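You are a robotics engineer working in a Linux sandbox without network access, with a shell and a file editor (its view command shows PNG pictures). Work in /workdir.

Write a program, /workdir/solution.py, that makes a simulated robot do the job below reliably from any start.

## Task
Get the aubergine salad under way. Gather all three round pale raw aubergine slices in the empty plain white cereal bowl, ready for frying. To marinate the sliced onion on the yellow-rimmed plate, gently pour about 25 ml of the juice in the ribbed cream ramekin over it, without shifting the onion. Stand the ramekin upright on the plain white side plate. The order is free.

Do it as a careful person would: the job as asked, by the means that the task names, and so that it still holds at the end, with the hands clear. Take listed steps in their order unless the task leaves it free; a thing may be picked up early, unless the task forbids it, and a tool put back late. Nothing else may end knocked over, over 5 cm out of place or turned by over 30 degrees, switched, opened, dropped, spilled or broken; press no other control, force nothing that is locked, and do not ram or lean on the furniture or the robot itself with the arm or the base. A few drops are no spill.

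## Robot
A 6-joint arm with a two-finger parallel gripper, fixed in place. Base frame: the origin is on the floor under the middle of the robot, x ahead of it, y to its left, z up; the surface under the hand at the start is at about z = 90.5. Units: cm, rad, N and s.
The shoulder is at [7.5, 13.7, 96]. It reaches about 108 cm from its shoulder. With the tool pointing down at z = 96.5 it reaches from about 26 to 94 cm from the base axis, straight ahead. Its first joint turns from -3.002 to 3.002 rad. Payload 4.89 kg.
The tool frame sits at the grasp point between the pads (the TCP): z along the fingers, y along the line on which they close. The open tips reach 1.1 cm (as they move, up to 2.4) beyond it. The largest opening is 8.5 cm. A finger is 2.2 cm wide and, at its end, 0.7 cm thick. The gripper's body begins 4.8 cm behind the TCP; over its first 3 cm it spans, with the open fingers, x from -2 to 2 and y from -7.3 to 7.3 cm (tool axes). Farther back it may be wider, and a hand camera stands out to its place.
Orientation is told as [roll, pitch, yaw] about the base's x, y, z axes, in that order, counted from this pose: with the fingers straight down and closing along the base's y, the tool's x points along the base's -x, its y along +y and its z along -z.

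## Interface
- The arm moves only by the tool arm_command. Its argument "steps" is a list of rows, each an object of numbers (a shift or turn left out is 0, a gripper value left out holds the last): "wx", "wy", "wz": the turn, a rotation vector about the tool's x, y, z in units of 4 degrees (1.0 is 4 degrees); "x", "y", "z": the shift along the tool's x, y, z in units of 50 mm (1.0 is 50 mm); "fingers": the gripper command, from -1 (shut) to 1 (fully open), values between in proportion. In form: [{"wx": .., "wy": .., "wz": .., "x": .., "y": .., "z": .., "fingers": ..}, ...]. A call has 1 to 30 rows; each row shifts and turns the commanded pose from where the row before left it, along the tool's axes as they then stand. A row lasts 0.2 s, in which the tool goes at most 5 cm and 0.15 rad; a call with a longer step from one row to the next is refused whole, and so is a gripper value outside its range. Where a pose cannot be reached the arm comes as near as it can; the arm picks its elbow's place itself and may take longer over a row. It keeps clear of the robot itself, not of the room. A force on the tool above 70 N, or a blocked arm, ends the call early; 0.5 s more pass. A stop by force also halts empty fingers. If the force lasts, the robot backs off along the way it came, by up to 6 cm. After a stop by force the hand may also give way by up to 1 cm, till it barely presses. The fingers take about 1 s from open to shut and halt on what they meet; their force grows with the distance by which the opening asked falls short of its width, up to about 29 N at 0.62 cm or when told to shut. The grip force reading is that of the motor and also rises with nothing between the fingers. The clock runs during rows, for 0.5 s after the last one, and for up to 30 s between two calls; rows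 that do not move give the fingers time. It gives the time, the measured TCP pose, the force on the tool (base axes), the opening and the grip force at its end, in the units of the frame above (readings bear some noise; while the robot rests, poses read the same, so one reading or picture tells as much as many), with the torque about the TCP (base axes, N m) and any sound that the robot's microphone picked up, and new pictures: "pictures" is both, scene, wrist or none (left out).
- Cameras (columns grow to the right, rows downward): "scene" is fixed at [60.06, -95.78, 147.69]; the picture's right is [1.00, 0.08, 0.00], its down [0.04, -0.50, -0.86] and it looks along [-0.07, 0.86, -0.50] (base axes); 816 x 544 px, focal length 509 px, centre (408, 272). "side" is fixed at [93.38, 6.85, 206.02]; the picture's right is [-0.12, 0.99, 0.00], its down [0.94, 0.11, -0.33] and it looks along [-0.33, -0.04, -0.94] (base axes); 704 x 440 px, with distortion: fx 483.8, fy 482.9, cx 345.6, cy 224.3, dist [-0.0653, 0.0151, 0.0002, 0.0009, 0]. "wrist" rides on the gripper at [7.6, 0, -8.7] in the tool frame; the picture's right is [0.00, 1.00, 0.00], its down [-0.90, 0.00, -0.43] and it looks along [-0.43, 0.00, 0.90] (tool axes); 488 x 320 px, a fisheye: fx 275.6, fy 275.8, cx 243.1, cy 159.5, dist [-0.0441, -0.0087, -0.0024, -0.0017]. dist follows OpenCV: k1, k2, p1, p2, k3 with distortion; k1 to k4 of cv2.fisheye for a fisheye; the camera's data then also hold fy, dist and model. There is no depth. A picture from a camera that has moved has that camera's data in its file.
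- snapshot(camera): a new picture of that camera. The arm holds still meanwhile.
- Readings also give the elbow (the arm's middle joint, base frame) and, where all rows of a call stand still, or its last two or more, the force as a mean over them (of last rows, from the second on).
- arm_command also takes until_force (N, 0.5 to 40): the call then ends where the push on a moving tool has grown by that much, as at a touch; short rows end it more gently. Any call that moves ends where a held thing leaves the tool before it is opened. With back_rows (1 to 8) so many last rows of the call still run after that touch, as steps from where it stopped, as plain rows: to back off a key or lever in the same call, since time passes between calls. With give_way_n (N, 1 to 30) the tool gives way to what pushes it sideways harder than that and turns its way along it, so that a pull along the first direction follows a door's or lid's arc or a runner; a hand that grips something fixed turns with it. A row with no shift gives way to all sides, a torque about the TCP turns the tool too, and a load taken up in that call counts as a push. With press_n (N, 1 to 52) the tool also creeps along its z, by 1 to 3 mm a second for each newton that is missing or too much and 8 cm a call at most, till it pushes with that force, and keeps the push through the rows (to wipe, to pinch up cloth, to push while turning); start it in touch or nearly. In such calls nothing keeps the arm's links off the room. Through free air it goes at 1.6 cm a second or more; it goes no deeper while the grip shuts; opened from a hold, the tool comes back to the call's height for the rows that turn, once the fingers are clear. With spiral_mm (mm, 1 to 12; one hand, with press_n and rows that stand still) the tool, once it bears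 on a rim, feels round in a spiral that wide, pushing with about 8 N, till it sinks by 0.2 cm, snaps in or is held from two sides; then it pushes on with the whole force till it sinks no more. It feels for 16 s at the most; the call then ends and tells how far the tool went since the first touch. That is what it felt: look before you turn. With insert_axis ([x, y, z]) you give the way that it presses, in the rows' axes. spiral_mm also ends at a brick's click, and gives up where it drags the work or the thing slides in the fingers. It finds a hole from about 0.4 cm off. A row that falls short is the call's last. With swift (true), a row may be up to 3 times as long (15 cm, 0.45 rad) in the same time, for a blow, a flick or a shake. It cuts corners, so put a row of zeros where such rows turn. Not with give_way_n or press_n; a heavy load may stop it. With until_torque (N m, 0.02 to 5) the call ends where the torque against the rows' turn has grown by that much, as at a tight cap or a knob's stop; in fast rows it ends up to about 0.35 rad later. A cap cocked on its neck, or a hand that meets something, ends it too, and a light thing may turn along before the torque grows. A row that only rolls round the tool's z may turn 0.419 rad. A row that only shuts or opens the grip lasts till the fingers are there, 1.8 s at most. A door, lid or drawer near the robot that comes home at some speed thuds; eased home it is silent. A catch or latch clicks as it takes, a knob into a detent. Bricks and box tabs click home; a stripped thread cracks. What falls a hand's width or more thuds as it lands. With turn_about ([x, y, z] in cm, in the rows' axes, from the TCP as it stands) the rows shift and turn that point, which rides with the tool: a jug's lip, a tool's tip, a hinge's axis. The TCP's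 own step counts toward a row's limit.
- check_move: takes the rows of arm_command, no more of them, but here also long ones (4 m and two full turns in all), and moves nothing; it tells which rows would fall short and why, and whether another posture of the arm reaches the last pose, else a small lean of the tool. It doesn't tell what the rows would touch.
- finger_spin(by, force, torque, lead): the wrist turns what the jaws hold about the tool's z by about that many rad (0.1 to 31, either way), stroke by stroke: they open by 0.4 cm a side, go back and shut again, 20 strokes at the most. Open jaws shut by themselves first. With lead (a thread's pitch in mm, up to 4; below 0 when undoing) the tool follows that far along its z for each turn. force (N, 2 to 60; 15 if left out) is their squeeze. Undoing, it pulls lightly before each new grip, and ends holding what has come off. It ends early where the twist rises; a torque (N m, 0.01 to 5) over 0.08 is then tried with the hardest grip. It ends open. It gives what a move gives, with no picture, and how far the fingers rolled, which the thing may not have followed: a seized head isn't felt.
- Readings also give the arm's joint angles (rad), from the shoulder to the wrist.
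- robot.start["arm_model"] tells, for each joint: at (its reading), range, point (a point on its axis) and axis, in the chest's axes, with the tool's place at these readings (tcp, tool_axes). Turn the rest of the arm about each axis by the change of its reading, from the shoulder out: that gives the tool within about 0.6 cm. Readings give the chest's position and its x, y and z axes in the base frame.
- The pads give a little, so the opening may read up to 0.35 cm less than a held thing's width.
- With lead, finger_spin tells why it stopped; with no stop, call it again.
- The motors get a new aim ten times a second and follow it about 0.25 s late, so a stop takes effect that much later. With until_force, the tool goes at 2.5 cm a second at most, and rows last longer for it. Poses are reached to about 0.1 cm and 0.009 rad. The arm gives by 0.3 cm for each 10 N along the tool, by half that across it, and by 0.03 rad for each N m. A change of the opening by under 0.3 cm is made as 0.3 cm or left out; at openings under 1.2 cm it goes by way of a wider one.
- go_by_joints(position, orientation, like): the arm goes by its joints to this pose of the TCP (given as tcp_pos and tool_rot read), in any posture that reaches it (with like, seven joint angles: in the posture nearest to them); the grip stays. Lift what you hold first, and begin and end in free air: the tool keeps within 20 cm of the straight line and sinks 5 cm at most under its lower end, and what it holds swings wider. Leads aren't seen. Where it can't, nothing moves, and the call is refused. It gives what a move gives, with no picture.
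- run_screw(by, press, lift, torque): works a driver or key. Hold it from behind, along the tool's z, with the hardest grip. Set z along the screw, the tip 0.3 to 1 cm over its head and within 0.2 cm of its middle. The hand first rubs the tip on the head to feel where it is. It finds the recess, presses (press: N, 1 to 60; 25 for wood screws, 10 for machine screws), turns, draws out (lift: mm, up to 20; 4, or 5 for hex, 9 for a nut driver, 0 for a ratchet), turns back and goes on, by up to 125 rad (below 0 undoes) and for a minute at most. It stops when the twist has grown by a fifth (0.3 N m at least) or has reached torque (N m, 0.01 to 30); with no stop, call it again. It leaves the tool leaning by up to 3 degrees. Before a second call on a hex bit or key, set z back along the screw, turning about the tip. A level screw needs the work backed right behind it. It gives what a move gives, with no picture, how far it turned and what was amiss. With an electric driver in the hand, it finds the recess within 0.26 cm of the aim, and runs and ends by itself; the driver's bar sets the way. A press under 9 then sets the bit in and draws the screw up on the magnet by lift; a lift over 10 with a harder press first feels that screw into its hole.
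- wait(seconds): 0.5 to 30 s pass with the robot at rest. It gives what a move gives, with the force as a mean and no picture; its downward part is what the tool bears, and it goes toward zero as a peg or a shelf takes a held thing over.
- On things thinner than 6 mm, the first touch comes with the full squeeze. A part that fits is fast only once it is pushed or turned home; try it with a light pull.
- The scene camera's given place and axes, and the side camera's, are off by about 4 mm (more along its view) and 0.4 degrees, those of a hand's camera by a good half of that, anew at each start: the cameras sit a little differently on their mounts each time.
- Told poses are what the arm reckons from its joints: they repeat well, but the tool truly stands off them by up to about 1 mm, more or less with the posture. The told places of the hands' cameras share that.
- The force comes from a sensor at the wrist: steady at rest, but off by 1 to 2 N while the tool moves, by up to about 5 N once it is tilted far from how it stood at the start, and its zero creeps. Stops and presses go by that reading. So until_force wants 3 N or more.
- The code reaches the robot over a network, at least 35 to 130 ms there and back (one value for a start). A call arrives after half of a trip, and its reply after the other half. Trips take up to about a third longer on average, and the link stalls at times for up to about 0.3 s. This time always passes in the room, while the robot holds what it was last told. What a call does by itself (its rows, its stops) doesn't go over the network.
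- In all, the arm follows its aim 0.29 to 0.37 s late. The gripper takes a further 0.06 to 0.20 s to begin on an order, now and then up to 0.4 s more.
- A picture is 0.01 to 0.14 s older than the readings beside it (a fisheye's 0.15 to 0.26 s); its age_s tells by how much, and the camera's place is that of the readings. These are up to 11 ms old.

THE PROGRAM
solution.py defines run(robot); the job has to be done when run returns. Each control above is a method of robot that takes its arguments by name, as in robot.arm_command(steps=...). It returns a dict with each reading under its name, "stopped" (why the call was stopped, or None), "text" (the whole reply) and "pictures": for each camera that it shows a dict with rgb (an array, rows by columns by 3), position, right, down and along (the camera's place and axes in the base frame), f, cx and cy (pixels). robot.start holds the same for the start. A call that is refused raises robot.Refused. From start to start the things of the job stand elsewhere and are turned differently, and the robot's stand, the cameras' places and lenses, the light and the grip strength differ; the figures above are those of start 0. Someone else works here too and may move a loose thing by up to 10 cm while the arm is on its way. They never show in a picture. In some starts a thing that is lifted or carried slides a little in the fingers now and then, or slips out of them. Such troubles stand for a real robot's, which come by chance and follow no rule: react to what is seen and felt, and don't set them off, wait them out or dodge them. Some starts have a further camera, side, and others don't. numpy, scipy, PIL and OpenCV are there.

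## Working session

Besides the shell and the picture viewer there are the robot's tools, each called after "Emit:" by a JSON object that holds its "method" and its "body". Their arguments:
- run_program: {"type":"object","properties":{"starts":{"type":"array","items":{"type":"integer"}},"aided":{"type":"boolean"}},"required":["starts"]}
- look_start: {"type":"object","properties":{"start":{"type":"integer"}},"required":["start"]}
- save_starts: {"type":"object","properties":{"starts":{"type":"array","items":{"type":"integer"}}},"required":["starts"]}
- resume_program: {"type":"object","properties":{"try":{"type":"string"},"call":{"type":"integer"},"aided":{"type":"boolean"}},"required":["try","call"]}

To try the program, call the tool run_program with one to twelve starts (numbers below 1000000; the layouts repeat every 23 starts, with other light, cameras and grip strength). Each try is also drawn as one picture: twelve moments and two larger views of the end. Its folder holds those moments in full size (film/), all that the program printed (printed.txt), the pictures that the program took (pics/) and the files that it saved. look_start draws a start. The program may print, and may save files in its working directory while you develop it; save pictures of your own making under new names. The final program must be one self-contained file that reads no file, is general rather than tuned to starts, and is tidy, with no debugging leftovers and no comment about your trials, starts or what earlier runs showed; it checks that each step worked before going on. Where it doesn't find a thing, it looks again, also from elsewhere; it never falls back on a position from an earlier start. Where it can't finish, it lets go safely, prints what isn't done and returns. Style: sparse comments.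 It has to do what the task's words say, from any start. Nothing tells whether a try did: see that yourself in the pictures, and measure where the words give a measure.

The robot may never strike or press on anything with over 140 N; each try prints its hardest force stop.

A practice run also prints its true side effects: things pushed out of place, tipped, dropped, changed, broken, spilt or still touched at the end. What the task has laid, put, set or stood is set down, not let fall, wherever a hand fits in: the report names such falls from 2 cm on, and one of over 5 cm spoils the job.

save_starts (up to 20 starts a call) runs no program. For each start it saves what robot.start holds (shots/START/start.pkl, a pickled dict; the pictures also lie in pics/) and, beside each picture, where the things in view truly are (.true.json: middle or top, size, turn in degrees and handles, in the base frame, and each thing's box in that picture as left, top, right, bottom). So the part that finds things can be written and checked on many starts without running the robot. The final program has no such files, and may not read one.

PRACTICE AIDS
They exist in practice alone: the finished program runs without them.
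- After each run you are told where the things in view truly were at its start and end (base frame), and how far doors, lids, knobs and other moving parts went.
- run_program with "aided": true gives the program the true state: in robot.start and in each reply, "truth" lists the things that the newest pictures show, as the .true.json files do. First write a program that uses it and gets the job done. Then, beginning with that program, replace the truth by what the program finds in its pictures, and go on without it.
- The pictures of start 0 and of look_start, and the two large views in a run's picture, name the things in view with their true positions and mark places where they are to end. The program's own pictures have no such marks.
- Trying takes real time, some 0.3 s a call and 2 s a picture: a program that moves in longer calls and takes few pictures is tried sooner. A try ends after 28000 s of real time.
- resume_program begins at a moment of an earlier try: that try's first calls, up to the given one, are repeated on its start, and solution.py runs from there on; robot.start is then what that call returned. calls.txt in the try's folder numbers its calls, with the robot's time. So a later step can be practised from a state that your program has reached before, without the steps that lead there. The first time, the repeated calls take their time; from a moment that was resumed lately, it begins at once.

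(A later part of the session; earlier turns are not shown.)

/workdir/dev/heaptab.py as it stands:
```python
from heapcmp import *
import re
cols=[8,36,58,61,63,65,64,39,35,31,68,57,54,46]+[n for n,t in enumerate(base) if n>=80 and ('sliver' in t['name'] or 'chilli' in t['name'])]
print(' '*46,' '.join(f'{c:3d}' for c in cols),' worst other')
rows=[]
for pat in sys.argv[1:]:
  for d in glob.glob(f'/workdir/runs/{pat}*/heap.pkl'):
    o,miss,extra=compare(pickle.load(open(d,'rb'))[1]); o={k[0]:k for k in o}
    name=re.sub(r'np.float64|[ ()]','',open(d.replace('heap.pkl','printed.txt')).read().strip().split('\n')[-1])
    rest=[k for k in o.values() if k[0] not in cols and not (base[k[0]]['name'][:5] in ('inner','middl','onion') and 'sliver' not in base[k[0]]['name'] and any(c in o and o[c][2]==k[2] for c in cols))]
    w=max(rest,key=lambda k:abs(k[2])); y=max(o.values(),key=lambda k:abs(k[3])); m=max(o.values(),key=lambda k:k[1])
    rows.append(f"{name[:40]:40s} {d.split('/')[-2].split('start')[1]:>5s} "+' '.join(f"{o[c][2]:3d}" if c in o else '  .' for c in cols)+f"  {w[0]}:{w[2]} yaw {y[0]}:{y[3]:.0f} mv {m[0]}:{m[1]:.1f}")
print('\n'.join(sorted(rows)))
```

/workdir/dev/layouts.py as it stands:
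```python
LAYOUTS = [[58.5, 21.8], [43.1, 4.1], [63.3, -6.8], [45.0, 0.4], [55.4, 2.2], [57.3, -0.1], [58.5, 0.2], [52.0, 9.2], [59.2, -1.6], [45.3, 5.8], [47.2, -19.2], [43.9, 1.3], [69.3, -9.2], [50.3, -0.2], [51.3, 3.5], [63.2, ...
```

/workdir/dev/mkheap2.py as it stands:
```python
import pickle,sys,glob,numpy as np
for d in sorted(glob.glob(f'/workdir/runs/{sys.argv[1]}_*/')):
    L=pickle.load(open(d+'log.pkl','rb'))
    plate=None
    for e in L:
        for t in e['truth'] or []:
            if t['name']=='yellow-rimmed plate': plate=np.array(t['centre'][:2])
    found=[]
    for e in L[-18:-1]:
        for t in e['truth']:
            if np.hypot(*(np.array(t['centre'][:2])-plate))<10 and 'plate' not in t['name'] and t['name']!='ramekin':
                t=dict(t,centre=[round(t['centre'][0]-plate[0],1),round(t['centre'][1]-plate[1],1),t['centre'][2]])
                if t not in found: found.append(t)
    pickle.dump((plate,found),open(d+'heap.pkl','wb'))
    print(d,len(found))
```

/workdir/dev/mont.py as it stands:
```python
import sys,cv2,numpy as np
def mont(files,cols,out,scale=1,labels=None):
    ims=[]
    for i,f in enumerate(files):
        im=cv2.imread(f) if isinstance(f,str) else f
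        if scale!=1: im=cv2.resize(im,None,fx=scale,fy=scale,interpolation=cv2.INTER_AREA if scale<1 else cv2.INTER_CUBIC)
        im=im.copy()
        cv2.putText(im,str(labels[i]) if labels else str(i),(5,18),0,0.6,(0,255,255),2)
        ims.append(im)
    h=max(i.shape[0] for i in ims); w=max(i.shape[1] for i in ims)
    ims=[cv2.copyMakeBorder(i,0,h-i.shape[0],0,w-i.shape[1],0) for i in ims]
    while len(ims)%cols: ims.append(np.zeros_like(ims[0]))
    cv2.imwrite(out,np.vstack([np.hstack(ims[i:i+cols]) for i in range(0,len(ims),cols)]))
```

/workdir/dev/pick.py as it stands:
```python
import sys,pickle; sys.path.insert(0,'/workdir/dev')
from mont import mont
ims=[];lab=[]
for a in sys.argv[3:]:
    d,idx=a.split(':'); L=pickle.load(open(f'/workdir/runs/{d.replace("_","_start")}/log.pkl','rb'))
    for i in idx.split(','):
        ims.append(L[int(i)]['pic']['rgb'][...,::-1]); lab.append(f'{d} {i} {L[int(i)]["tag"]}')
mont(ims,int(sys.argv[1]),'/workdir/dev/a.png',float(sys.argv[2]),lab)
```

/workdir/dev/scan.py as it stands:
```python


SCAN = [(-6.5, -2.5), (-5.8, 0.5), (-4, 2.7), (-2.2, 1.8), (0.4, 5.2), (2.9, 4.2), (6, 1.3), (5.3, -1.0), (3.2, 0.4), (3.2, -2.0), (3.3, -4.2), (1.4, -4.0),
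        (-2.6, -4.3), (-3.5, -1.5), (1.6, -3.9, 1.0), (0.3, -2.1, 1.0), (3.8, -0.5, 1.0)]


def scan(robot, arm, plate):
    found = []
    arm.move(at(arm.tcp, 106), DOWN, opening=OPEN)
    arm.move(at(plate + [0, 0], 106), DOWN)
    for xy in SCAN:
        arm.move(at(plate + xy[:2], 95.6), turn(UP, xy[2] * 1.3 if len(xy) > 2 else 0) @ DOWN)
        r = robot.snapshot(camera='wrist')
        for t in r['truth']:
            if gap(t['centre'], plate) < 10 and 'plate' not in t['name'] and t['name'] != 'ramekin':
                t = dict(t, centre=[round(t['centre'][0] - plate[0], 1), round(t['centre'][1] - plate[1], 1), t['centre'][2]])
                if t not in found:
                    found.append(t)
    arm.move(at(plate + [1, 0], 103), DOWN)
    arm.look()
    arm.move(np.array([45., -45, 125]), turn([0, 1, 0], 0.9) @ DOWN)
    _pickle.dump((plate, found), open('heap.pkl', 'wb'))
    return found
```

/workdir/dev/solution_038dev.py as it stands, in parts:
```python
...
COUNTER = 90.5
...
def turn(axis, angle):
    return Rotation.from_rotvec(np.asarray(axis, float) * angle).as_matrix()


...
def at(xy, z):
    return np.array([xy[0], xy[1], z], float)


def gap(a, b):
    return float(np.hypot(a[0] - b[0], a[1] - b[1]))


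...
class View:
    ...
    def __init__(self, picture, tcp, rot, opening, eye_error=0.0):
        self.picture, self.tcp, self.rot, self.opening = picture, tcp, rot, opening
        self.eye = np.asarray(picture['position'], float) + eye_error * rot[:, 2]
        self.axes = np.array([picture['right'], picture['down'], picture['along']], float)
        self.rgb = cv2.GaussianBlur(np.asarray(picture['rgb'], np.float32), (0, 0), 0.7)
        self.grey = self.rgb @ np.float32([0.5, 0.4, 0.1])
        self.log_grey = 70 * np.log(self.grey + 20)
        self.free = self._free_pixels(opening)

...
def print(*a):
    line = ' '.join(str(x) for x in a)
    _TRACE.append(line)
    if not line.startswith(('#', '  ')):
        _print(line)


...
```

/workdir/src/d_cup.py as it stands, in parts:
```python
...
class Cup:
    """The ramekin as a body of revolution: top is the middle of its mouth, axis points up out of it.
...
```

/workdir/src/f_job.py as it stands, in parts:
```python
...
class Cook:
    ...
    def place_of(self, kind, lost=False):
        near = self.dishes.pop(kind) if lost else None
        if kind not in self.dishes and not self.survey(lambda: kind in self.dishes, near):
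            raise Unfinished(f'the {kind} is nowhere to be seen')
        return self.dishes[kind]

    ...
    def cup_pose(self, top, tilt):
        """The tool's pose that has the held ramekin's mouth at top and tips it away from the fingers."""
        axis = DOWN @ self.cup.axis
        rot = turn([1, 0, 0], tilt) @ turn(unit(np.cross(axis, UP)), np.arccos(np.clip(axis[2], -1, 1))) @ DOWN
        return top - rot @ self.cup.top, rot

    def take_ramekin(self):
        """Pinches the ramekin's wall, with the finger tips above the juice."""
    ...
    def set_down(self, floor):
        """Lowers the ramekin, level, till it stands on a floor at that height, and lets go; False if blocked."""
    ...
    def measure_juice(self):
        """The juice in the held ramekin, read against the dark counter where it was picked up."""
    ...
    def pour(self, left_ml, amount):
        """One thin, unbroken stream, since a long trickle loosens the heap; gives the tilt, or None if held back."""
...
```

View /workdir/dev/a.png

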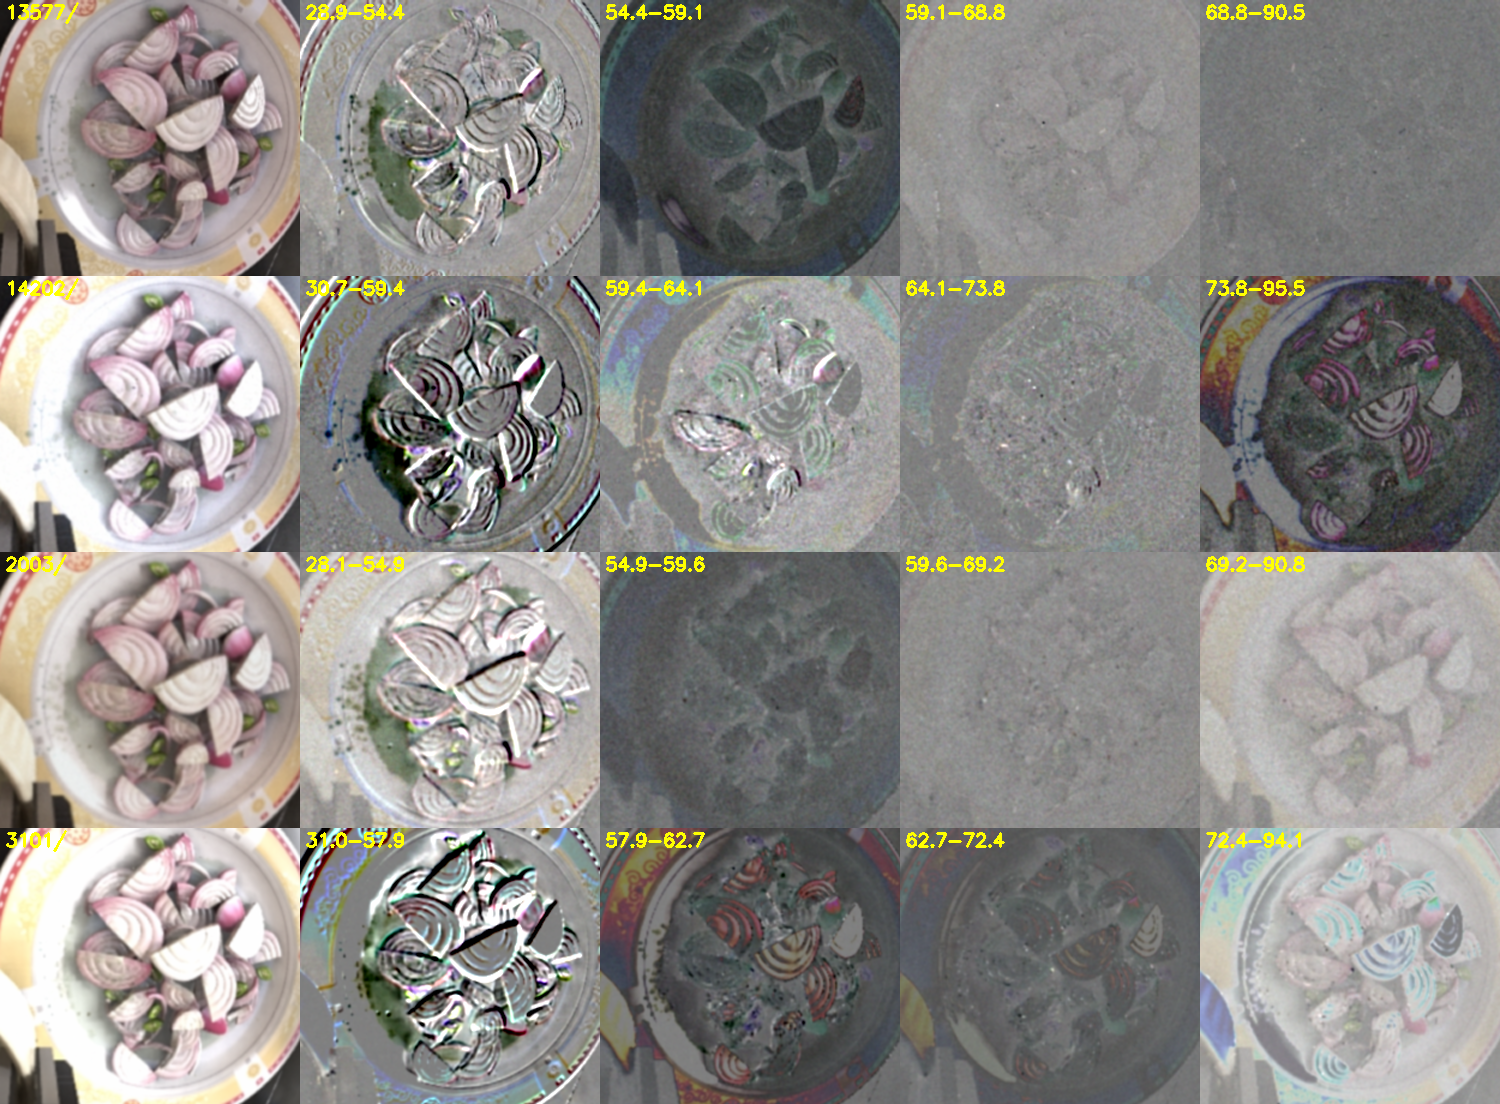

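```bash
cd /workdir/dev; python3 - <<'E'
import cv2,glob,numpy as np,json
from mont import mont
ims=[];lab=[]
for run,plate in (('039_start3101',(77.8,7.8,91.8)),('039_start69707',(87.8,2.8,91.8))):
    c=json.load(open(f'/workdir/runs/{run}/pics/000_scene.json'))
    for f in sorted(glob.glob(f'/workdir/runs/{run}/film/*'))[-4:]:
        im=cv2.imread(f); s=im.shape[1]/(2*c['cx'])
        d=np.subtract(plate,c['position']); u=(c['cx']+c['f']*(d@c['right'])/(d@c['along']))*s; v=(c['cy']+c['f']*(d@c['down'])/(d@c['along']))*s
        u,v=int(u),int(v)
        ims.append(cv2.resize(im[max(v-70,0):v+50,max(u-80,0):u+80],(400,300),interpolation=cv2.INTER_CUBIC)); lab.append(f.split('/')[-1])
        print(im.shape)
mont(ims,4,'/workdir/dev/a.png',1.0,lab)
E
grep -E '^(13[0-9]|14[0-9]) ' ../runs/039_start69707/calls.txt | tr '\n' ';'; python3 pick.py 3 1.1 042_3101:23 042_13577:23 042_2003:23 2>&1 | tail -1; cp a.png b.png; python3 - <<'E'
import cv2,glob,numpy as np,json
import sys; sys.path.insert(0,'/workdir/dev')
from mont import mont
import pickle
ims=[];lab=[]
for run,plate in (('039_start3101',(77.8,7.8,91.8)),('039_start69707',(87.8,2.8,91.8))):
    c=json.load(open(f'/workdir/runs/{run}/pics/000_scene.json'))
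    for f in sorted(glob.glob(f'/workdir/runs/{run}/film/*'))[-4:]:
        im=cv2.imread(f); s=im.shape[1]/(2*c['cx'])
        d=np.subtract(plate,c['position']); u=(c['cx']+c['f']*(d@c['right'])/(d@c['along']))*s; v=(c['cy']+c['f']*(d@c['down'])/(d@c['along']))*s
        u,v=int(u),int(v)
        ims.append(cv2.resize(im[max(v-70,0):v+50,max(u-80,0):u+80],(400,300),interpolation=cv2.INTER_CUBIC)); lab.append(f.split('/')[-1])
for r in ('3101','13577','2003','69707'):
    L=pickle.load(open(f'/workdir/runs/042_start{r}/log.pkl','rb'))
    ims.append(cv2.resize(L[-1]['pic']['rgb'][20:230,100:380,::-1],(400,300),interpolation=cv2.INTER_CUBIC)); lab.append('042 '+r)
mont(ims,4,'/workdir/dev/a.png',1.0,lab)
E
```

```text
(400, 640, 3)
(400, 640, 3)
(400, 640, 3)
(400, 640, 3)
(400, 640, 3)
(400, 640, 3)
(400, 640, 3)
(400, 640, 3)
130 209.1 s arm_command;131 212.5 s arm_command;132 214.2 s arm_command;133 215.3 s wait;134 215.5 s snapshot;135 218.7 s arm_command;136 219.8 s wait;137 219.9 s snapshot;138 225.5 s arm_command;139 227.1 s wait;140 231.1 s arm_command;141 232.9 s arm_command;142 236.4 s arm_command;143 239.0 s arm_command;144 240.4 s wait;145 241.5 s wait;146 241.6 s snapshot;147 244.3 s arm_command;148 251.1 s arm_command;149 252.1 s arm_command;
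```

View /workdir/dev/a.png

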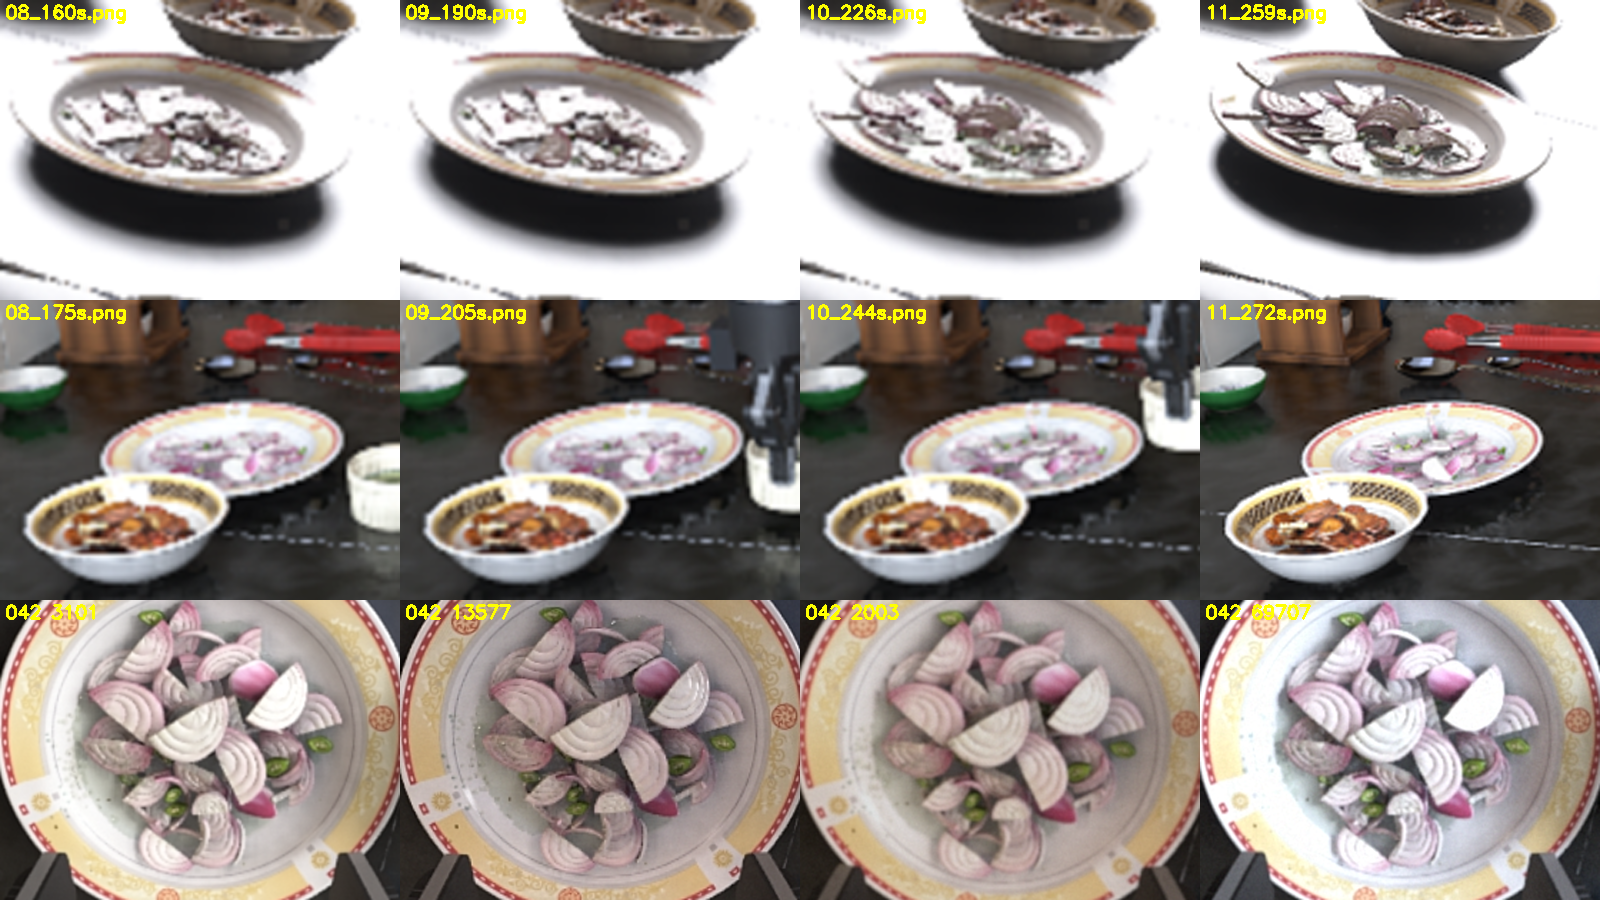

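```bash
cd /workdir; cat dev/layouts.py | cut -c1-600; python3 - <<'E'
import glob,json,pickle
out={}
for d in glob.glob('/workdir/shots/*/'):
    s=int(d.split('/')[-2])
    for f in glob.glob(d+'pics/*.true.json'):
        T=json.load(open(f)); T=T if isinstance(T,list) else T.get('things',T)
        for t in T:
            if t['name']=='yellow-rimmed plate': out[s%23]=t['centre'][:2]
print(sorted(out.items()))
E
cat > dev/x16.py <<'E'


def _run(robot):
    cook = Cook(robot)
    arm = cook.arm
    for t in robot.start['truth']:
        kind = {'ramekin': 'ramekin', 'yellow-rimmed plate': 'onion plate', 'cereal bowl': 'bowl', 'side plate': 'side plate'}.get(t['name'])
        if kind:
            cook.dishes[kind] = np.array(t['centre'][:2])
    layout = int(np.argmin([gap(cook.dishes['ramekin'], xy) for xy in LAYOUTS]))
    x, y, h, rate = variant = VARIANTS[layout]

    def pour_pose(plate, tilt):
        foot = at(plate + [x, y], COUNTER + h + max(0, 4.8 - h) * max(0.0, 1 - tilt / 0.45))
        return cook.cup_pose(foot + turn([1, 0, 0], tilt) @ [0.0, Cup.FOOT, Cup.FOOT_DEPTH], tilt)

    tip = cook.tip
    cook.pour_pose = pour_pose
    cook.tip = lambda plate, tilt, r: tip(plate, tilt, rate if r == 0.6 else r)
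    plate = cook.place_of('onion plate').copy()
    cook.take_ramekin()
    left = cook.measure_juice()
    cook.pour(left, 24.0)
    after = cook.measure_juice()
    cook.set_down(COUNTER)
    scan(robot, arm, plate)
    print(variant, round(left - after))
E
```

```text
LAYOUTS = [[58.5, 21.8], [43.1, 4.1], [63.3, -6.8], [45.0, 0.4], [55.4, 2.2], [57.3, -0.1], [58.5, 0.2], [52.0, 9.2], [59.2, -1.6], [45.3, 5.8], [47.2, -19.2], [43.9, 1.3], [69.3, -9.2], [50.3, -0.2], [51.3, 3.5], [63.2, -7.4], [56.9, 13.3], [68.5, 9.0], [52.5, -6.0], [45.2, 11.5], [43.7, 1.0], [46.4, 9.4], [49.8, -5.7]]
[(0, [82.8, 2.8]), (1, [77.8, 2.8]), (2, [82.8, 2.8]), (3, [77.8, 2.8]), (4, [82.8, 2.8]), (5, [82.8, 2.8]), (6, [82.8, -2.2]), (7, [77.8, 7.8]), (8, [82.8, 2.8]), (9, [77.8, 7.8]), (10, [77.8, -2.2]), (11, [77.8, 2.8]), (12, [87.8, -2.2]), (13, [87.8, 2.8]), (14, [82.8, 2.8]), (15, [82.8, -2.2]), (16, [77.8, 7.8]), (17, [87.8, 2.8]), (18, [87.8, -2.2]), (19, [77.8, 7.8]), (20, [77.8, 2.8]), (21, [82.8, 2.8]), (22, [77.8, -2.2])]
```

```bash
cd /workdir; cat > dev/v.py <<'E'
A, B, C, D, E = (0.7, -3.7), (-2.4, -2.8), (-4.6, -3.6), (0.5, 5.3), (-2.4, 5.3)
VARIANTS = [s + (6.3, 0.6) for s in (A, (6.5, -1.2), A, (3.3, 3.8), A, B, B, C, C, D, E, E)]
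E
cat src/*.py dev/hook.py dev/scan.py dev/layouts.py dev/v.py dev/x16.py > solution.py
```

```text
(no output)
```

Emit:
{"method": "run_program", "body": {"starts": [0,1,2,3,4,5,6,7,8,9,10,11], "aided": true}}

```text
start 0: the program ran to its end; ended at 106 s after 78 calls; force stops 0; side effects: none; picture: runs/043_start0/film.png
truly, at the start (base frame, cm): raw aubergine slice middle [46.2, 21.0, 90.8], turned 56.0 degrees; cereal bowl middle [52.8, 42.7, 93.9], turned -66.0 degrees; raw aubergine slice middle [64.9, 11.7, 90.8], turned -143.0 degrees; raw aubergine slice middle [46.7, 6.7, 90.8], turned -112.0 degrees; ramekin middle [58.5, 21.8, 92.8], turned 179.0 degrees; yellow-rimmed plate middle [82.8, 2.8, 91.8], turned -90.0 degrees; side plate middle [54.1, -40.0, 91.5], turned 138.0 degrees
truly, at the end (base frame, cm): raw aubergine slice middle [46.2, 21.0, 90.8], turned 56.0 degrees; cereal bowl middle [52.8, 42.7, 93.9], turned -66.0 degrees; raw aubergine slice middle [64.9, 11.7, 90.8], turned -143.0 degrees; raw aubergine slice middle [46.7, 6.7, 90.8], turned -112.0 degrees; ramekin middle [58.6, 21.8, 92.8], turned 179.0 degrees; yellow-rimmed plate middle [82.8, 2.8, 91.8], turned -90.0 degrees; side plate middle [54.1, -40.0, 91.5], turned 138.0 degrees
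(0.7, -3.7, 6.3, 0.6) 23

start 1: the program ran to its end; ended at 106 s after 78 calls; force stops 0; side effects: none; picture: runs/043_start1/film.png
truly, at the start (base frame, cm): raw aubergine slice middle [54.2, 20.2, 90.8], turned -61.0 degrees; cereal bowl middle [62.0, 41.8, 93.9], turned -75.0 degrees; raw aubergine slice middle [43.9, 29.5, 90.8], turned 87.0 degrees; raw aubergine slice middle [39.6, 15.6, 90.8], turned 34.0 degrees; ramekin middle [43.1, 4.1, 92.8], turned 27.0 degrees; yellow-rimmed plate middle [77.8, 2.8, 91.8], turned -90.0 degrees; side plate middle [49.7, -24.1, 91.5], turned 100.0 degrees; onion sliver middle [72.0, 3.0, 91.7], turned 69.0 degrees; inner onion layer middle [72.5, 0.1, 92.0], turned -48.0 degrees; middle onion layer middle [72.7, 0.1, 91.9], turned -48.0 degrees; outer onion layer middle [72.0, 1.7, 91.5], turned -35.0 degrees; outer onion layer middle [73.1, 3.9, 92.0], turned 100.0 degrees; outer onion layer middle [73.0, 0.2, 91.9], turned -48.0 degrees; outer onion layer middle [73.6, -2.0, 91.5], turned 126.0 degrees; red onion piece middle [74.3, 5.5, 92.1], turned -123.0 degrees; onion heart middle [75.9, 2.5, 92.8], turned -64.0 degrees
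truly, at the end (base frame, cm): raw aubergine slice middle [54.2, 20.2, 90.8], turned -61.0 degrees; cereal bowl middle [62.0, 41.8, 93.9], turned -75.0 degrees; raw aubergine slice middle [43.9, 29.5, 90.8], turned 87.0 degrees; raw aubergine slice middle [39.6, 15.6, 90.8], turned 34.0 degrees; ramekin middle [43.2, 4.1, 92.8], turned 26.0 degrees; yellow-rimmed plate middle [77.8, 2.8, 91.8], turned -90.0 degrees; side plate middle [49.7, -24.1, 91.5], turned 100.0 degrees
(6.5, -1.2, 6.3, 0.6) 22

start 2: the program ran to its end; ended at 101 s after 78 calls; force stops 0; side effects: none; picture: runs/043_start2/film.png
truly, at the start (base frame, cm): raw aubergine slice middle [47.7, 7.6, 90.8], turned 119.0 degrees; cereal bowl middle [48.1, 57.0, 93.9], turned 175.0 degrees; raw aubergine slice middle [55.8, 11.5, 90.8], turned -129.0 degrees; raw aubergine slice middle [44.9, 32.0, 90.8], turned -30.0 degrees; ramekin middle [63.3, -6.8, 92.8], turned -105.0 degrees; yellow-rimmed plate middle [82.8, 2.8, 91.8], turned -90.0 degrees; side plate middle [53.8, -28.6, 91.5], turned 113.0 degrees; inner onion layer middle [77.5, 0.1, 92.0], turned -48.0 degrees; outer onion layer middle [78.1, 3.9, 92.0], turned 100.0 degrees; outer onion layer middle [77.0, 1.7, 91.5], turned -35.0 degrees; middle onion layer middle [77.7, 0.1, 91.9], turned -48.0 degrees; outer onion layer middle [78.0, 0.2, 91.9], turned -48.0 degrees; outer onion layer middle [78.6, -2.0, 91.5], turned 126.0 degrees; red onion piece middle [79.3, 5.5, 92.1], turned -123.0 degrees; inner onion layer middle [79.9, 6.8, 92.1], turned -47.0 degrees; outer onion layer middle [80.4, -0.7, 92.1], turned 41.0 degrees
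truly, at the end (base frame, cm): raw aubergine slice middle [47.7, 7.6, 90.8], turned 119.0 degrees; cereal bowl middle [48.1, 57.0, 93.9], turned 175.0 degrees; raw aubergine slice middle [55.8, 11.5, 90.8], turned -129.0 degrees; raw aubergine slice middle [44.9, 32.0, 90.8], turned -30.0 degrees; ramekin middle [63.3, -6.8, 92.8], turned -103.0 degrees; yellow-rimmed plate middle [82.8, 2.8, 91.8], turned -90.0 degrees; side plate middle [53.8, -28.6, 91.5], turned 113.0 degrees
(0.7, -3.7, 6.3, 0.6) 20

start 3: the program ran to its end; ended at 109 s after 78 calls; force stops 0; side effects: onion sliver tipped; picture: runs/043_start3/film.png
truly, at the start (base frame, cm): raw aubergine slice middle [39.6, 28.0, 90.8], turned 49.0 degrees; cereal bowl middle [57.9, 41.4, 93.9], turned -72.0 degrees; raw aubergine slice middle [58.1, 4.4, 90.8], turned 160.0 degrees; raw aubergine slice middle [42.8, 16.9, 90.8], turned 163.0 degrees; ramekin middle [45.0, 0.4, 92.8], turned 151.0 degrees; yellow-rimmed plate middle [77.8, 2.8, 91.8], turned -90.0 degrees; side plate middle [49.2, -35.6, 91.5], turned 8.0 degrees
truly, at the end (base frame, cm): raw aubergine slice middle [39.6, 28.0, 90.8], turned 49.0 degrees; cereal bowl middle [57.9, 41.4, 93.9], turned -72.0 degrees; raw aubergine slice middle [58.1, 4.4, 90.8], turned 160.0 degrees; raw aubergine slice middle [42.8, 16.9, 90.8], turned 163.0 degrees; ramekin middle [45.0, 0.3, 92.8], turned 155.0 degrees; yellow-rimmed plate middle [77.8, 2.8, 91.8], turned -90.0 degrees; side plate middle [49.2, -35.6, 91.5], turned 8.0 degrees
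(3.3, 3.8, 6.3, 0.6) 27

start 4: the program ran to its end; ended at 108 s after 78 calls; force stops 0; side effects: none; picture: runs/043_start4/film.png
truly, at the start (base frame, cm): raw aubergine slice middle [60.6, 12.9, 90.8], turned -79.0 degrees; cereal bowl middle [58.7, 35.8, 93.9], turned 4.0 degrees; raw aubergine slice middle [44.4, 6.0, 90.8], turned 2.0 degrees; raw aubergine slice middle [62.5, 21.8, 90.8], turned 124.0 degrees; ramekin middle [55.4, 2.2, 92.8], turned -38.0 degrees; yellow-rimmed plate middle [82.8, 2.8, 91.8], turned -90.0 degrees; side plate middle [49.8, -33.0, 91.5], turned -94.0 degrees; teaspoon middle [80.0, -26.5, 91.2], turned 3.0 degrees; tongs middle [83.7, -32.6, 92.0], turned -2.0 degrees
truly, at the end (base frame, cm): raw aubergine slice middle [60.6, 12.9, 90.8], turned -79.0 degrees; cereal bowl middle [58.7, 35.8, 93.9], turned 4.0 degrees; raw aubergine slice middle [44.4, 6.0, 90.8], turned 2.0 degrees; raw aubergine slice middle [62.5, 21.8, 90.8], turned 124.0 degrees; ramekin middle [55.5, 2.2, 92.8], turned -31.0 degrees; yellow-rimmed plate middle [82.8, 2.8, 91.8], turned -90.0 degrees; side plate middle [49.8, -33.0, 91.5], turned -94.0 degrees
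(0.7, -3.7, 6.3, 0.6) 28

start 5: the program ran to its end; ended at 102 s after 78 calls; force stops 0; side effects: none; picture: runs/043_start5/film.png
truly, at the start (base frame, cm): raw aubergine slice middle [62.9, 24.1, 90.8], turned -105.0 degrees; cereal bowl middle [55.7, 46.8, 93.9], turned -86.0 degrees; raw aubergine slice middle [51.5, 28.6, 90.8], turned 65.0 degrees; raw aubergine slice middle [51.3, 13.1, 90.8], turned -41.0 degrees; ramekin middle [57.3, -0.1, 92.8], turned 116.0 degrees; yellow-rimmed plate middle [82.8, 2.8, 91.8], turned -90.0 degrees; side plate middle [52.8, -36.8, 91.5], turned -74.0 degrees
truly, at the end (base frame, cm): raw aubergine slice middle [62.9, 24.1, 90.8], turned -105.0 degrees; cereal bowl middle [55.7, 46.8, 93.9], turned -86.0 degrees; raw aubergine slice middle [51.5, 28.6, 90.8], turned 65.0 degrees; raw aubergine slice middle [51.3, 13.1, 90.8], turned -41.0 degrees; ramekin middle [57.3, -0.1, 92.8], turned 113.0 degrees; yellow-rimmed plate middle [82.8, 2.8, 91.8], turned -90.0 degrees; side plate middle [52.8, -36.8, 91.5], turned -74.0 degrees
(-2.4, -2.8, 6.3, 0.6) 23

start 6: the program ran to its end; ended at 102 s after 78 calls; force stops 0; side effects: none; picture: runs/043_start6/film.png
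truly, at the start (base frame, cm): raw aubergine slice middle [60.1, 22.4, 90.8], turned 72.0 degrees; cereal bowl middle [52.6, 43.8, 93.9], turned 160.0 degrees; raw aubergine slice middle [67.4, 23.3, 90.8], turned -2.0 degrees; raw aubergine slice middle [45.5, 23.0, 90.8], turned -70.0 degrees; ramekin middle [58.5, 0.2, 92.8], turned 2.0 degrees; yellow-rimmed plate middle [82.8, -2.2, 91.8], turned -90.0 degrees; side plate middle [55.7, -20.6, 91.5], turned -88.0 degrees; outer onion layer middle [78.1, -1.1, 92.0], turned 100.0 degrees; outer onion layer middle [77.0, -3.3, 91.5], turned -35.0 degrees; middle onion layer middle [77.7, -4.9, 91.9], turned -48.0 degrees; outer onion layer middle [78.0, -4.8, 91.9], turned -48.0 degrees; red onion piece middle [79.3, 0.5, 92.1], turned -123.0 degrees; inner onion layer middle [79.9, 1.7, 92.1], turned -48.0 degrees; middle onion layer middle [80.0, 1.8, 92.1], turned -47.0 degrees; outer onion layer middle [80.2, 1.9, 92.2], turned -47.0 degrees; inner onion layer middle [81.2, -2.5, 92.8], turned -64.0 degrees
truly, at the end (base frame, cm): raw aubergine slice middle [60.1, 22.4, 90.8], turned 72.0 degrees; cereal bowl middle [52.6, 43.8, 93.9], turned 160.0 degrees; raw aubergine slice middle [67.4, 23.3, 90.8], turned -2.0 degrees; raw aubergine slice middle [45.5, 23.0, 90.8], turned -70.0 degrees; ramekin middle [58.5, 0.2, 92.8], turned 5.0 degrees; yellow-rimmed plate middle [82.8, -2.2, 91.8], turned -90.0 degrees; side plate middle [55.7, -20.6, 91.5], turned -88.0 degrees
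(-2.4, -2.8, 6.3, 0.6) 25

start 7: the program ran to its end; ended at 100 s after 77 calls; force stops 0; side effects: none; picture: runs/043_start7/film.png
truly, at the start (base frame, cm): raw aubergine slice middle [60.6, 24.3, 90.8], turned -64.0 degrees; cereal bowl middle [58.3, 46.6, 93.9], turned 172.0 degrees; raw aubergine slice middle [45.0, 25.1, 90.8], turned -100.0 degrees; raw aubergine slice middle [48.3, 33.5, 90.8], turned -95.0 degrees; ramekin middle [52.0, 9.2, 92.8], turned -151.0 degrees; yellow-rimmed plate middle [77.8, 7.8, 91.8], turned -90.0 degrees; side plate middle [51.5, -35.3, 91.5], turned 165.0 degrees
truly, at the end (base frame, cm): raw aubergine slice middle [60.6, 24.3, 90.8], turned -64.0 degrees; cereal bowl middle [58.3, 46.6, 93.9], turned 172.0 degrees; raw aubergine slice middle [45.0, 25.1, 90.8], turned -100.0 degrees; raw aubergine slice middle [48.3, 33.5, 90.8], turned -95.0 degrees; ramekin middle [52.0, 9.0, 92.8], turned -155.0 degrees; yellow-rimmed plate middle [77.8, 7.8, 91.8], turned -90.0 degrees; side plate middle [51.5, -35.3, 91.5], turned 165.0 degrees
(-4.6, -3.6, 6.3, 0.6) 24

start 8: the program ran to its end; ended at 104 s after 78 calls; force stops 0; side effects: none; picture: runs/043_start8/film.png
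truly, at the start (base frame, cm): raw aubergine slice middle [49.2, 35.3, 90.8], turned 42.0 degrees; cereal bowl middle [65.9, 43.9, 93.9], turned 47.0 degrees; raw aubergine slice middle [46.1, 0.0, 90.8], turned 142.0 degrees; raw aubergine slice middle [48.3, 11.2, 90.8], turned 17.0 degrees; ramekin middle [59.2, -1.6, 92.8], turned -122.0 degrees; yellow-rimmed plate middle [82.8, 2.8, 91.8], turned -90.0 degrees; side plate middle [56.9, -38.0, 91.5], turned 167.0 degrees
truly, at the end (base frame, cm): raw aubergine slice middle [49.2, 35.3, 90.8], turned 42.0 degrees; cereal bowl middle [65.9, 43.9, 93.9], turned 47.0 degrees; raw aubergine slice middle [46.1, 0.0, 90.8], turned 142.0 degrees; raw aubergine slice middle [48.3, 11.2, 90.8], turned 17.0 degrees; ramekin middle [59.3, -1.7, 92.8], turned -120.0 degrees; yellow-rimmed plate middle [82.8, 2.8, 91.8], turned -90.0 degrees; side plate middle [56.9, -38.0, 91.5], turned 167.0 degrees
(-4.6, -3.6, 6.3, 0.6) 20

start 9: the program ran to its end; ended at 108 s after 77 calls; force stops 0; side effects: onion heart tipped; onion layer tipped; onion layer tipped; onion layer tipped; chilli slice tipped; onion layer was pushed out of place; picture: runs/043_start9/film.png
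truly, at the start (base frame, cm): raw aubergine slice middle [40.9, 29.3, 90.8], turned 76.0 degrees; cereal bowl middle [45.2, 45.4, 93.9], turned -8.0 degrees; raw aubergine slice middle [57.3, 18.7, 90.8], turned 101.0 degrees; raw aubergine slice middle [59.7, 39.8, 90.8], turned -63.0 degrees; ramekin middle [45.3, 5.8, 92.8], turned 48.0 degrees; yellow-rimmed plate middle [77.8, 7.8, 91.8], turned -90.0 degrees; side plate middle [50.5, -27.4, 91.5], turned 84.0 degrees
truly, at the end (base frame, cm): raw aubergine slice middle [40.9, 29.3, 90.8], turned 76.0 degrees; cereal bowl middle [45.2, 45.4, 93.9], turned -8.0 degrees; raw aubergine slice middle [57.3, 18.7, 90.8], turned 101.0 degrees; raw aubergine slice middle [59.7, 39.8, 90.8], turned -63.0 degrees; ramekin middle [45.3, 5.7, 92.8], turned 52.0 degrees; yellow-rimmed plate middle [77.8, 7.8, 91.8], turned -90.0 degrees; side plate middle [50.5, -27.4, 91.5], turned 84.0 degrees
(0.5, 5.3, 6.3, 0.6) 27

start 10: the program ran to its end; ended at 107 s after 78 calls; force stops 0; side effects: chilli slice tipped; picture: runs/043_start10/film.png
truly, at the start (base frame, cm): raw aubergine slice middle [54.6, 16.8, 90.8], turned 175.0 degrees; cereal bowl middle [47.1, 44.0, 93.9], turned 132.0 degrees; raw aubergine slice middle [50.2, 8.8, 90.8], turned -133.0 degrees; raw aubergine slice middle [43.8, 18.1, 90.8], turned 121.0 degrees; ramekin middle [47.2, -19.2, 92.8], turned -80.0 degrees; yellow-rimmed plate middle [77.8, -2.2, 91.8], turned -90.0 degrees; side plate middle [50.2, -38.4, 91.5], turned 167.0 degrees; outer onion layer middle [73.1, -1.1, 92.0], turned 100.0 degrees; outer onion layer middle [72.0, -3.3, 91.5], turned -35.0 degrees; outer onion layer middle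 [73.0, -4.8, 91.9], turned -48.0 degrees; red onion piece middle [74.3, 0.5, 92.1], turned -123.0 degrees; onion heart middle [74.6, 1.7, 92.0], turned -48.0 degrees; inner onion layer middle [74.9, 1.8, 92.1], turned -47.0 degrees; middle onion layer middle [75.0, 1.8, 92.1], turned -47.0 degrees; outer onion layer middle [75.2, 1.9, 92.2], turned -47.0 degrees; inner onion layer middle [76.2, -2.5, 92.8], turned -64.0 degrees
truly, at the end (base frame, cm): raw aubergine slice middle [54.6, 16.8, 90.8], turned 175.0 degrees; cereal bowl middle [47.1, 44.0, 93.9], turned 132.0 degrees; raw aubergine slice middle [50.2, 8.8, 90.8], turned -133.0 degrees; raw aubergine slice middle [43.8, 18.1, 90.8], turned 121.0 degrees; ramekin middle [47.3, -19.2, 92.8], turned -78.0 degrees; yellow-rimmed plate middle [77.8, -2.2, 91.8], turned -90.0 degrees; side plate middle [50.2, -38.4, 91.5], turned 167.0 degrees
(-2.4, 5.3, 6.3, 0.6) 23

start 11: the program ran to its end; ended at 104 s after 78 calls; force stops 0; side effects: chilli slice tipped; chilli slice was pushed out of place; picture: runs/043_start11/film.png
truly, at the start (base frame, cm): raw aubergine slice middle [60.6, 9.7, 90.8], turned -133.0 degrees; cereal bowl middle [56.4, 40.2, 93.9], turned -92.0 degrees; raw aubergine slice middle [61.4, 22.6, 90.8], turned 11.0 degrees; raw aubergine slice middle [46.3, 25.0, 90.8], turned -85.0 degrees; ramekin middle [43.9, 1.3, 92.8], turned 64.0 degrees; yellow-rimmed plate middle [77.8, 2.8, 91.8], turned -90.0 degrees; side plate middle [46.9, -24.2, 91.5], turned 129.0 degrees
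truly, at the end (base frame, cm): raw aubergine slice middle [60.6, 9.7, 90.8], turned -133.0 degrees; cereal bowl middle [56.4, 40.2, 93.9], turned -92.0 degrees; raw aubergine slice middle [61.4, 22.6, 90.8], turned 11.0 degrees; raw aubergine slice middle [46.3, 25.0, 90.8], turned -85.0 degrees; ramekin middle [44.0, 1.3, 92.8], turned 67.0 degrees; yellow-rimmed plate middle [77.8, 2.8, 91.8], turned -90.0 degrees; side plate middle [46.9, -24.2, 91.5], turned 129.0 degrees
(-2.4, 5.3, 6.3, 0.6) 23
```

```bash
cd /workdir/dev; python3 mkheap2.py 043 >/dev/null; python3 heaptab.py 043 | cut -c1-200; cat > t31.py <<'E'
import cv2,glob,numpy as np,sys,pickle
from mont import mont
ims=[];lab=[]
for d in sorted(glob.glob(f'/workdir/runs/{sys.argv[1]}_*/'),key=lambda d:open(d+'printed.txt').read().strip().split('\n')[-1]):
    L=pickle.load(open(d+'log.pkl','rb'))
    ims.append(cv2.resize(L[-1]['pic']['rgb'][5:235,105:375,::-1],(400,340),interpolation=cv2.INTER_CUBIC)); lab.append(open(d+'printed.txt').read().strip().split('\n')[-1])
mont(ims,4,'/workdir/dev/a.png',1.0,lab)
E
python3 t31.py 043
```

```text
                                                 8  36  58  61  63  65  64  39  35  31  68  57  54  46  82  91  95  96 102  worst other
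-2.4,-2.8,6.3,0.623                          5 -11  -1  -1   1   1   9  -1  -2   .   0  -1   .   1   0   0   1  -2  -1   .  19:-9 yaw 19:-3 mv 21:0.2
-2.4,-2.8,6.3,0.625                          6 -10   9  12  11   5   7  -2 -48   1  -6  -1   0   2  -2  -1 -10  -6  -2   .  75:25 yaw 75:-141 mv 45:2.5
-2.4,5.3,6.3,0.623                          10 -15  -1  -1   1   1   9  -1  -2   1   0  -1   0   1   0   0   1  -2  -1   0  50:91 yaw 50:-36 mv 50:0.9
-2.4,5.3,6.3,0.623                          11 -11  -1  -1  -1   1  11  -1  -2   0   1  -1   .   1   0   0   0  -2  -1   0  1:-15 yaw 46:-3 mv 46:0.8
-4.6,-3.6,6.3,0.620                          8  -3   0   0   0   0   9  -1  -2   0   1  -1   0   1   0   0   2  -1  -1   0  19:-7 yaw 19:-2 mv 40:0.2
-4.6,-3.6,6.3,0.624                          7  -4  -1  -1   1   1   9  -1  -2   .   1  -1   .   1   0   0   4  -2  -1   1  19:-8 yaw 27:-14 mv 26:0.4
0.5,5.3,6.3,0.627                            9 -10  -1  -1   1   1   9  -1  -2   1   0  -1   .   9  -3   0   0  -2  -1   0  50:157 yaw 50:-142 mv 50:1.9
0.7,-3.7,6.3,0.620                           2  -8  -1  -1   1   1  10  -1  -5   .   0  -1   .   1   0   0   0  -2  -1   .  19:-6 yaw 39:5 mv 40:0.2
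0.7,-3.7,6.3,0.623                           0  -6  -1  -1   1   1   9  -1   .   .   0  -1   .   1   0   0   0  -2  -1   .  19:-7 yaw 20:-3 mv 21:0.2
0.7,-3.7,6.3,0.628                           4  -4  -1  -1   0   0  10  -1  -8   0   1  -1   0   0  -1   0   0  -3  -1   .  19:-5 yaw 39:5 mv 62:0.2
3.3,3.8,6.3,0.627                            3 -15  -6  -6  39  14  11  -6  -6   1   0  -1   0 -73  -6  -1  -6 -13  -2   0  0:-11 yaw 74:-167 mv 62:5.4
6.5,-1.2,6.3,0.622                           1  -7  -1  -1   1   1   9  -1  -2   1   1  -1   .   1   0   0   0  -2  -1   0  19:-7 yaw 19:-2 mv 40:0.2
```

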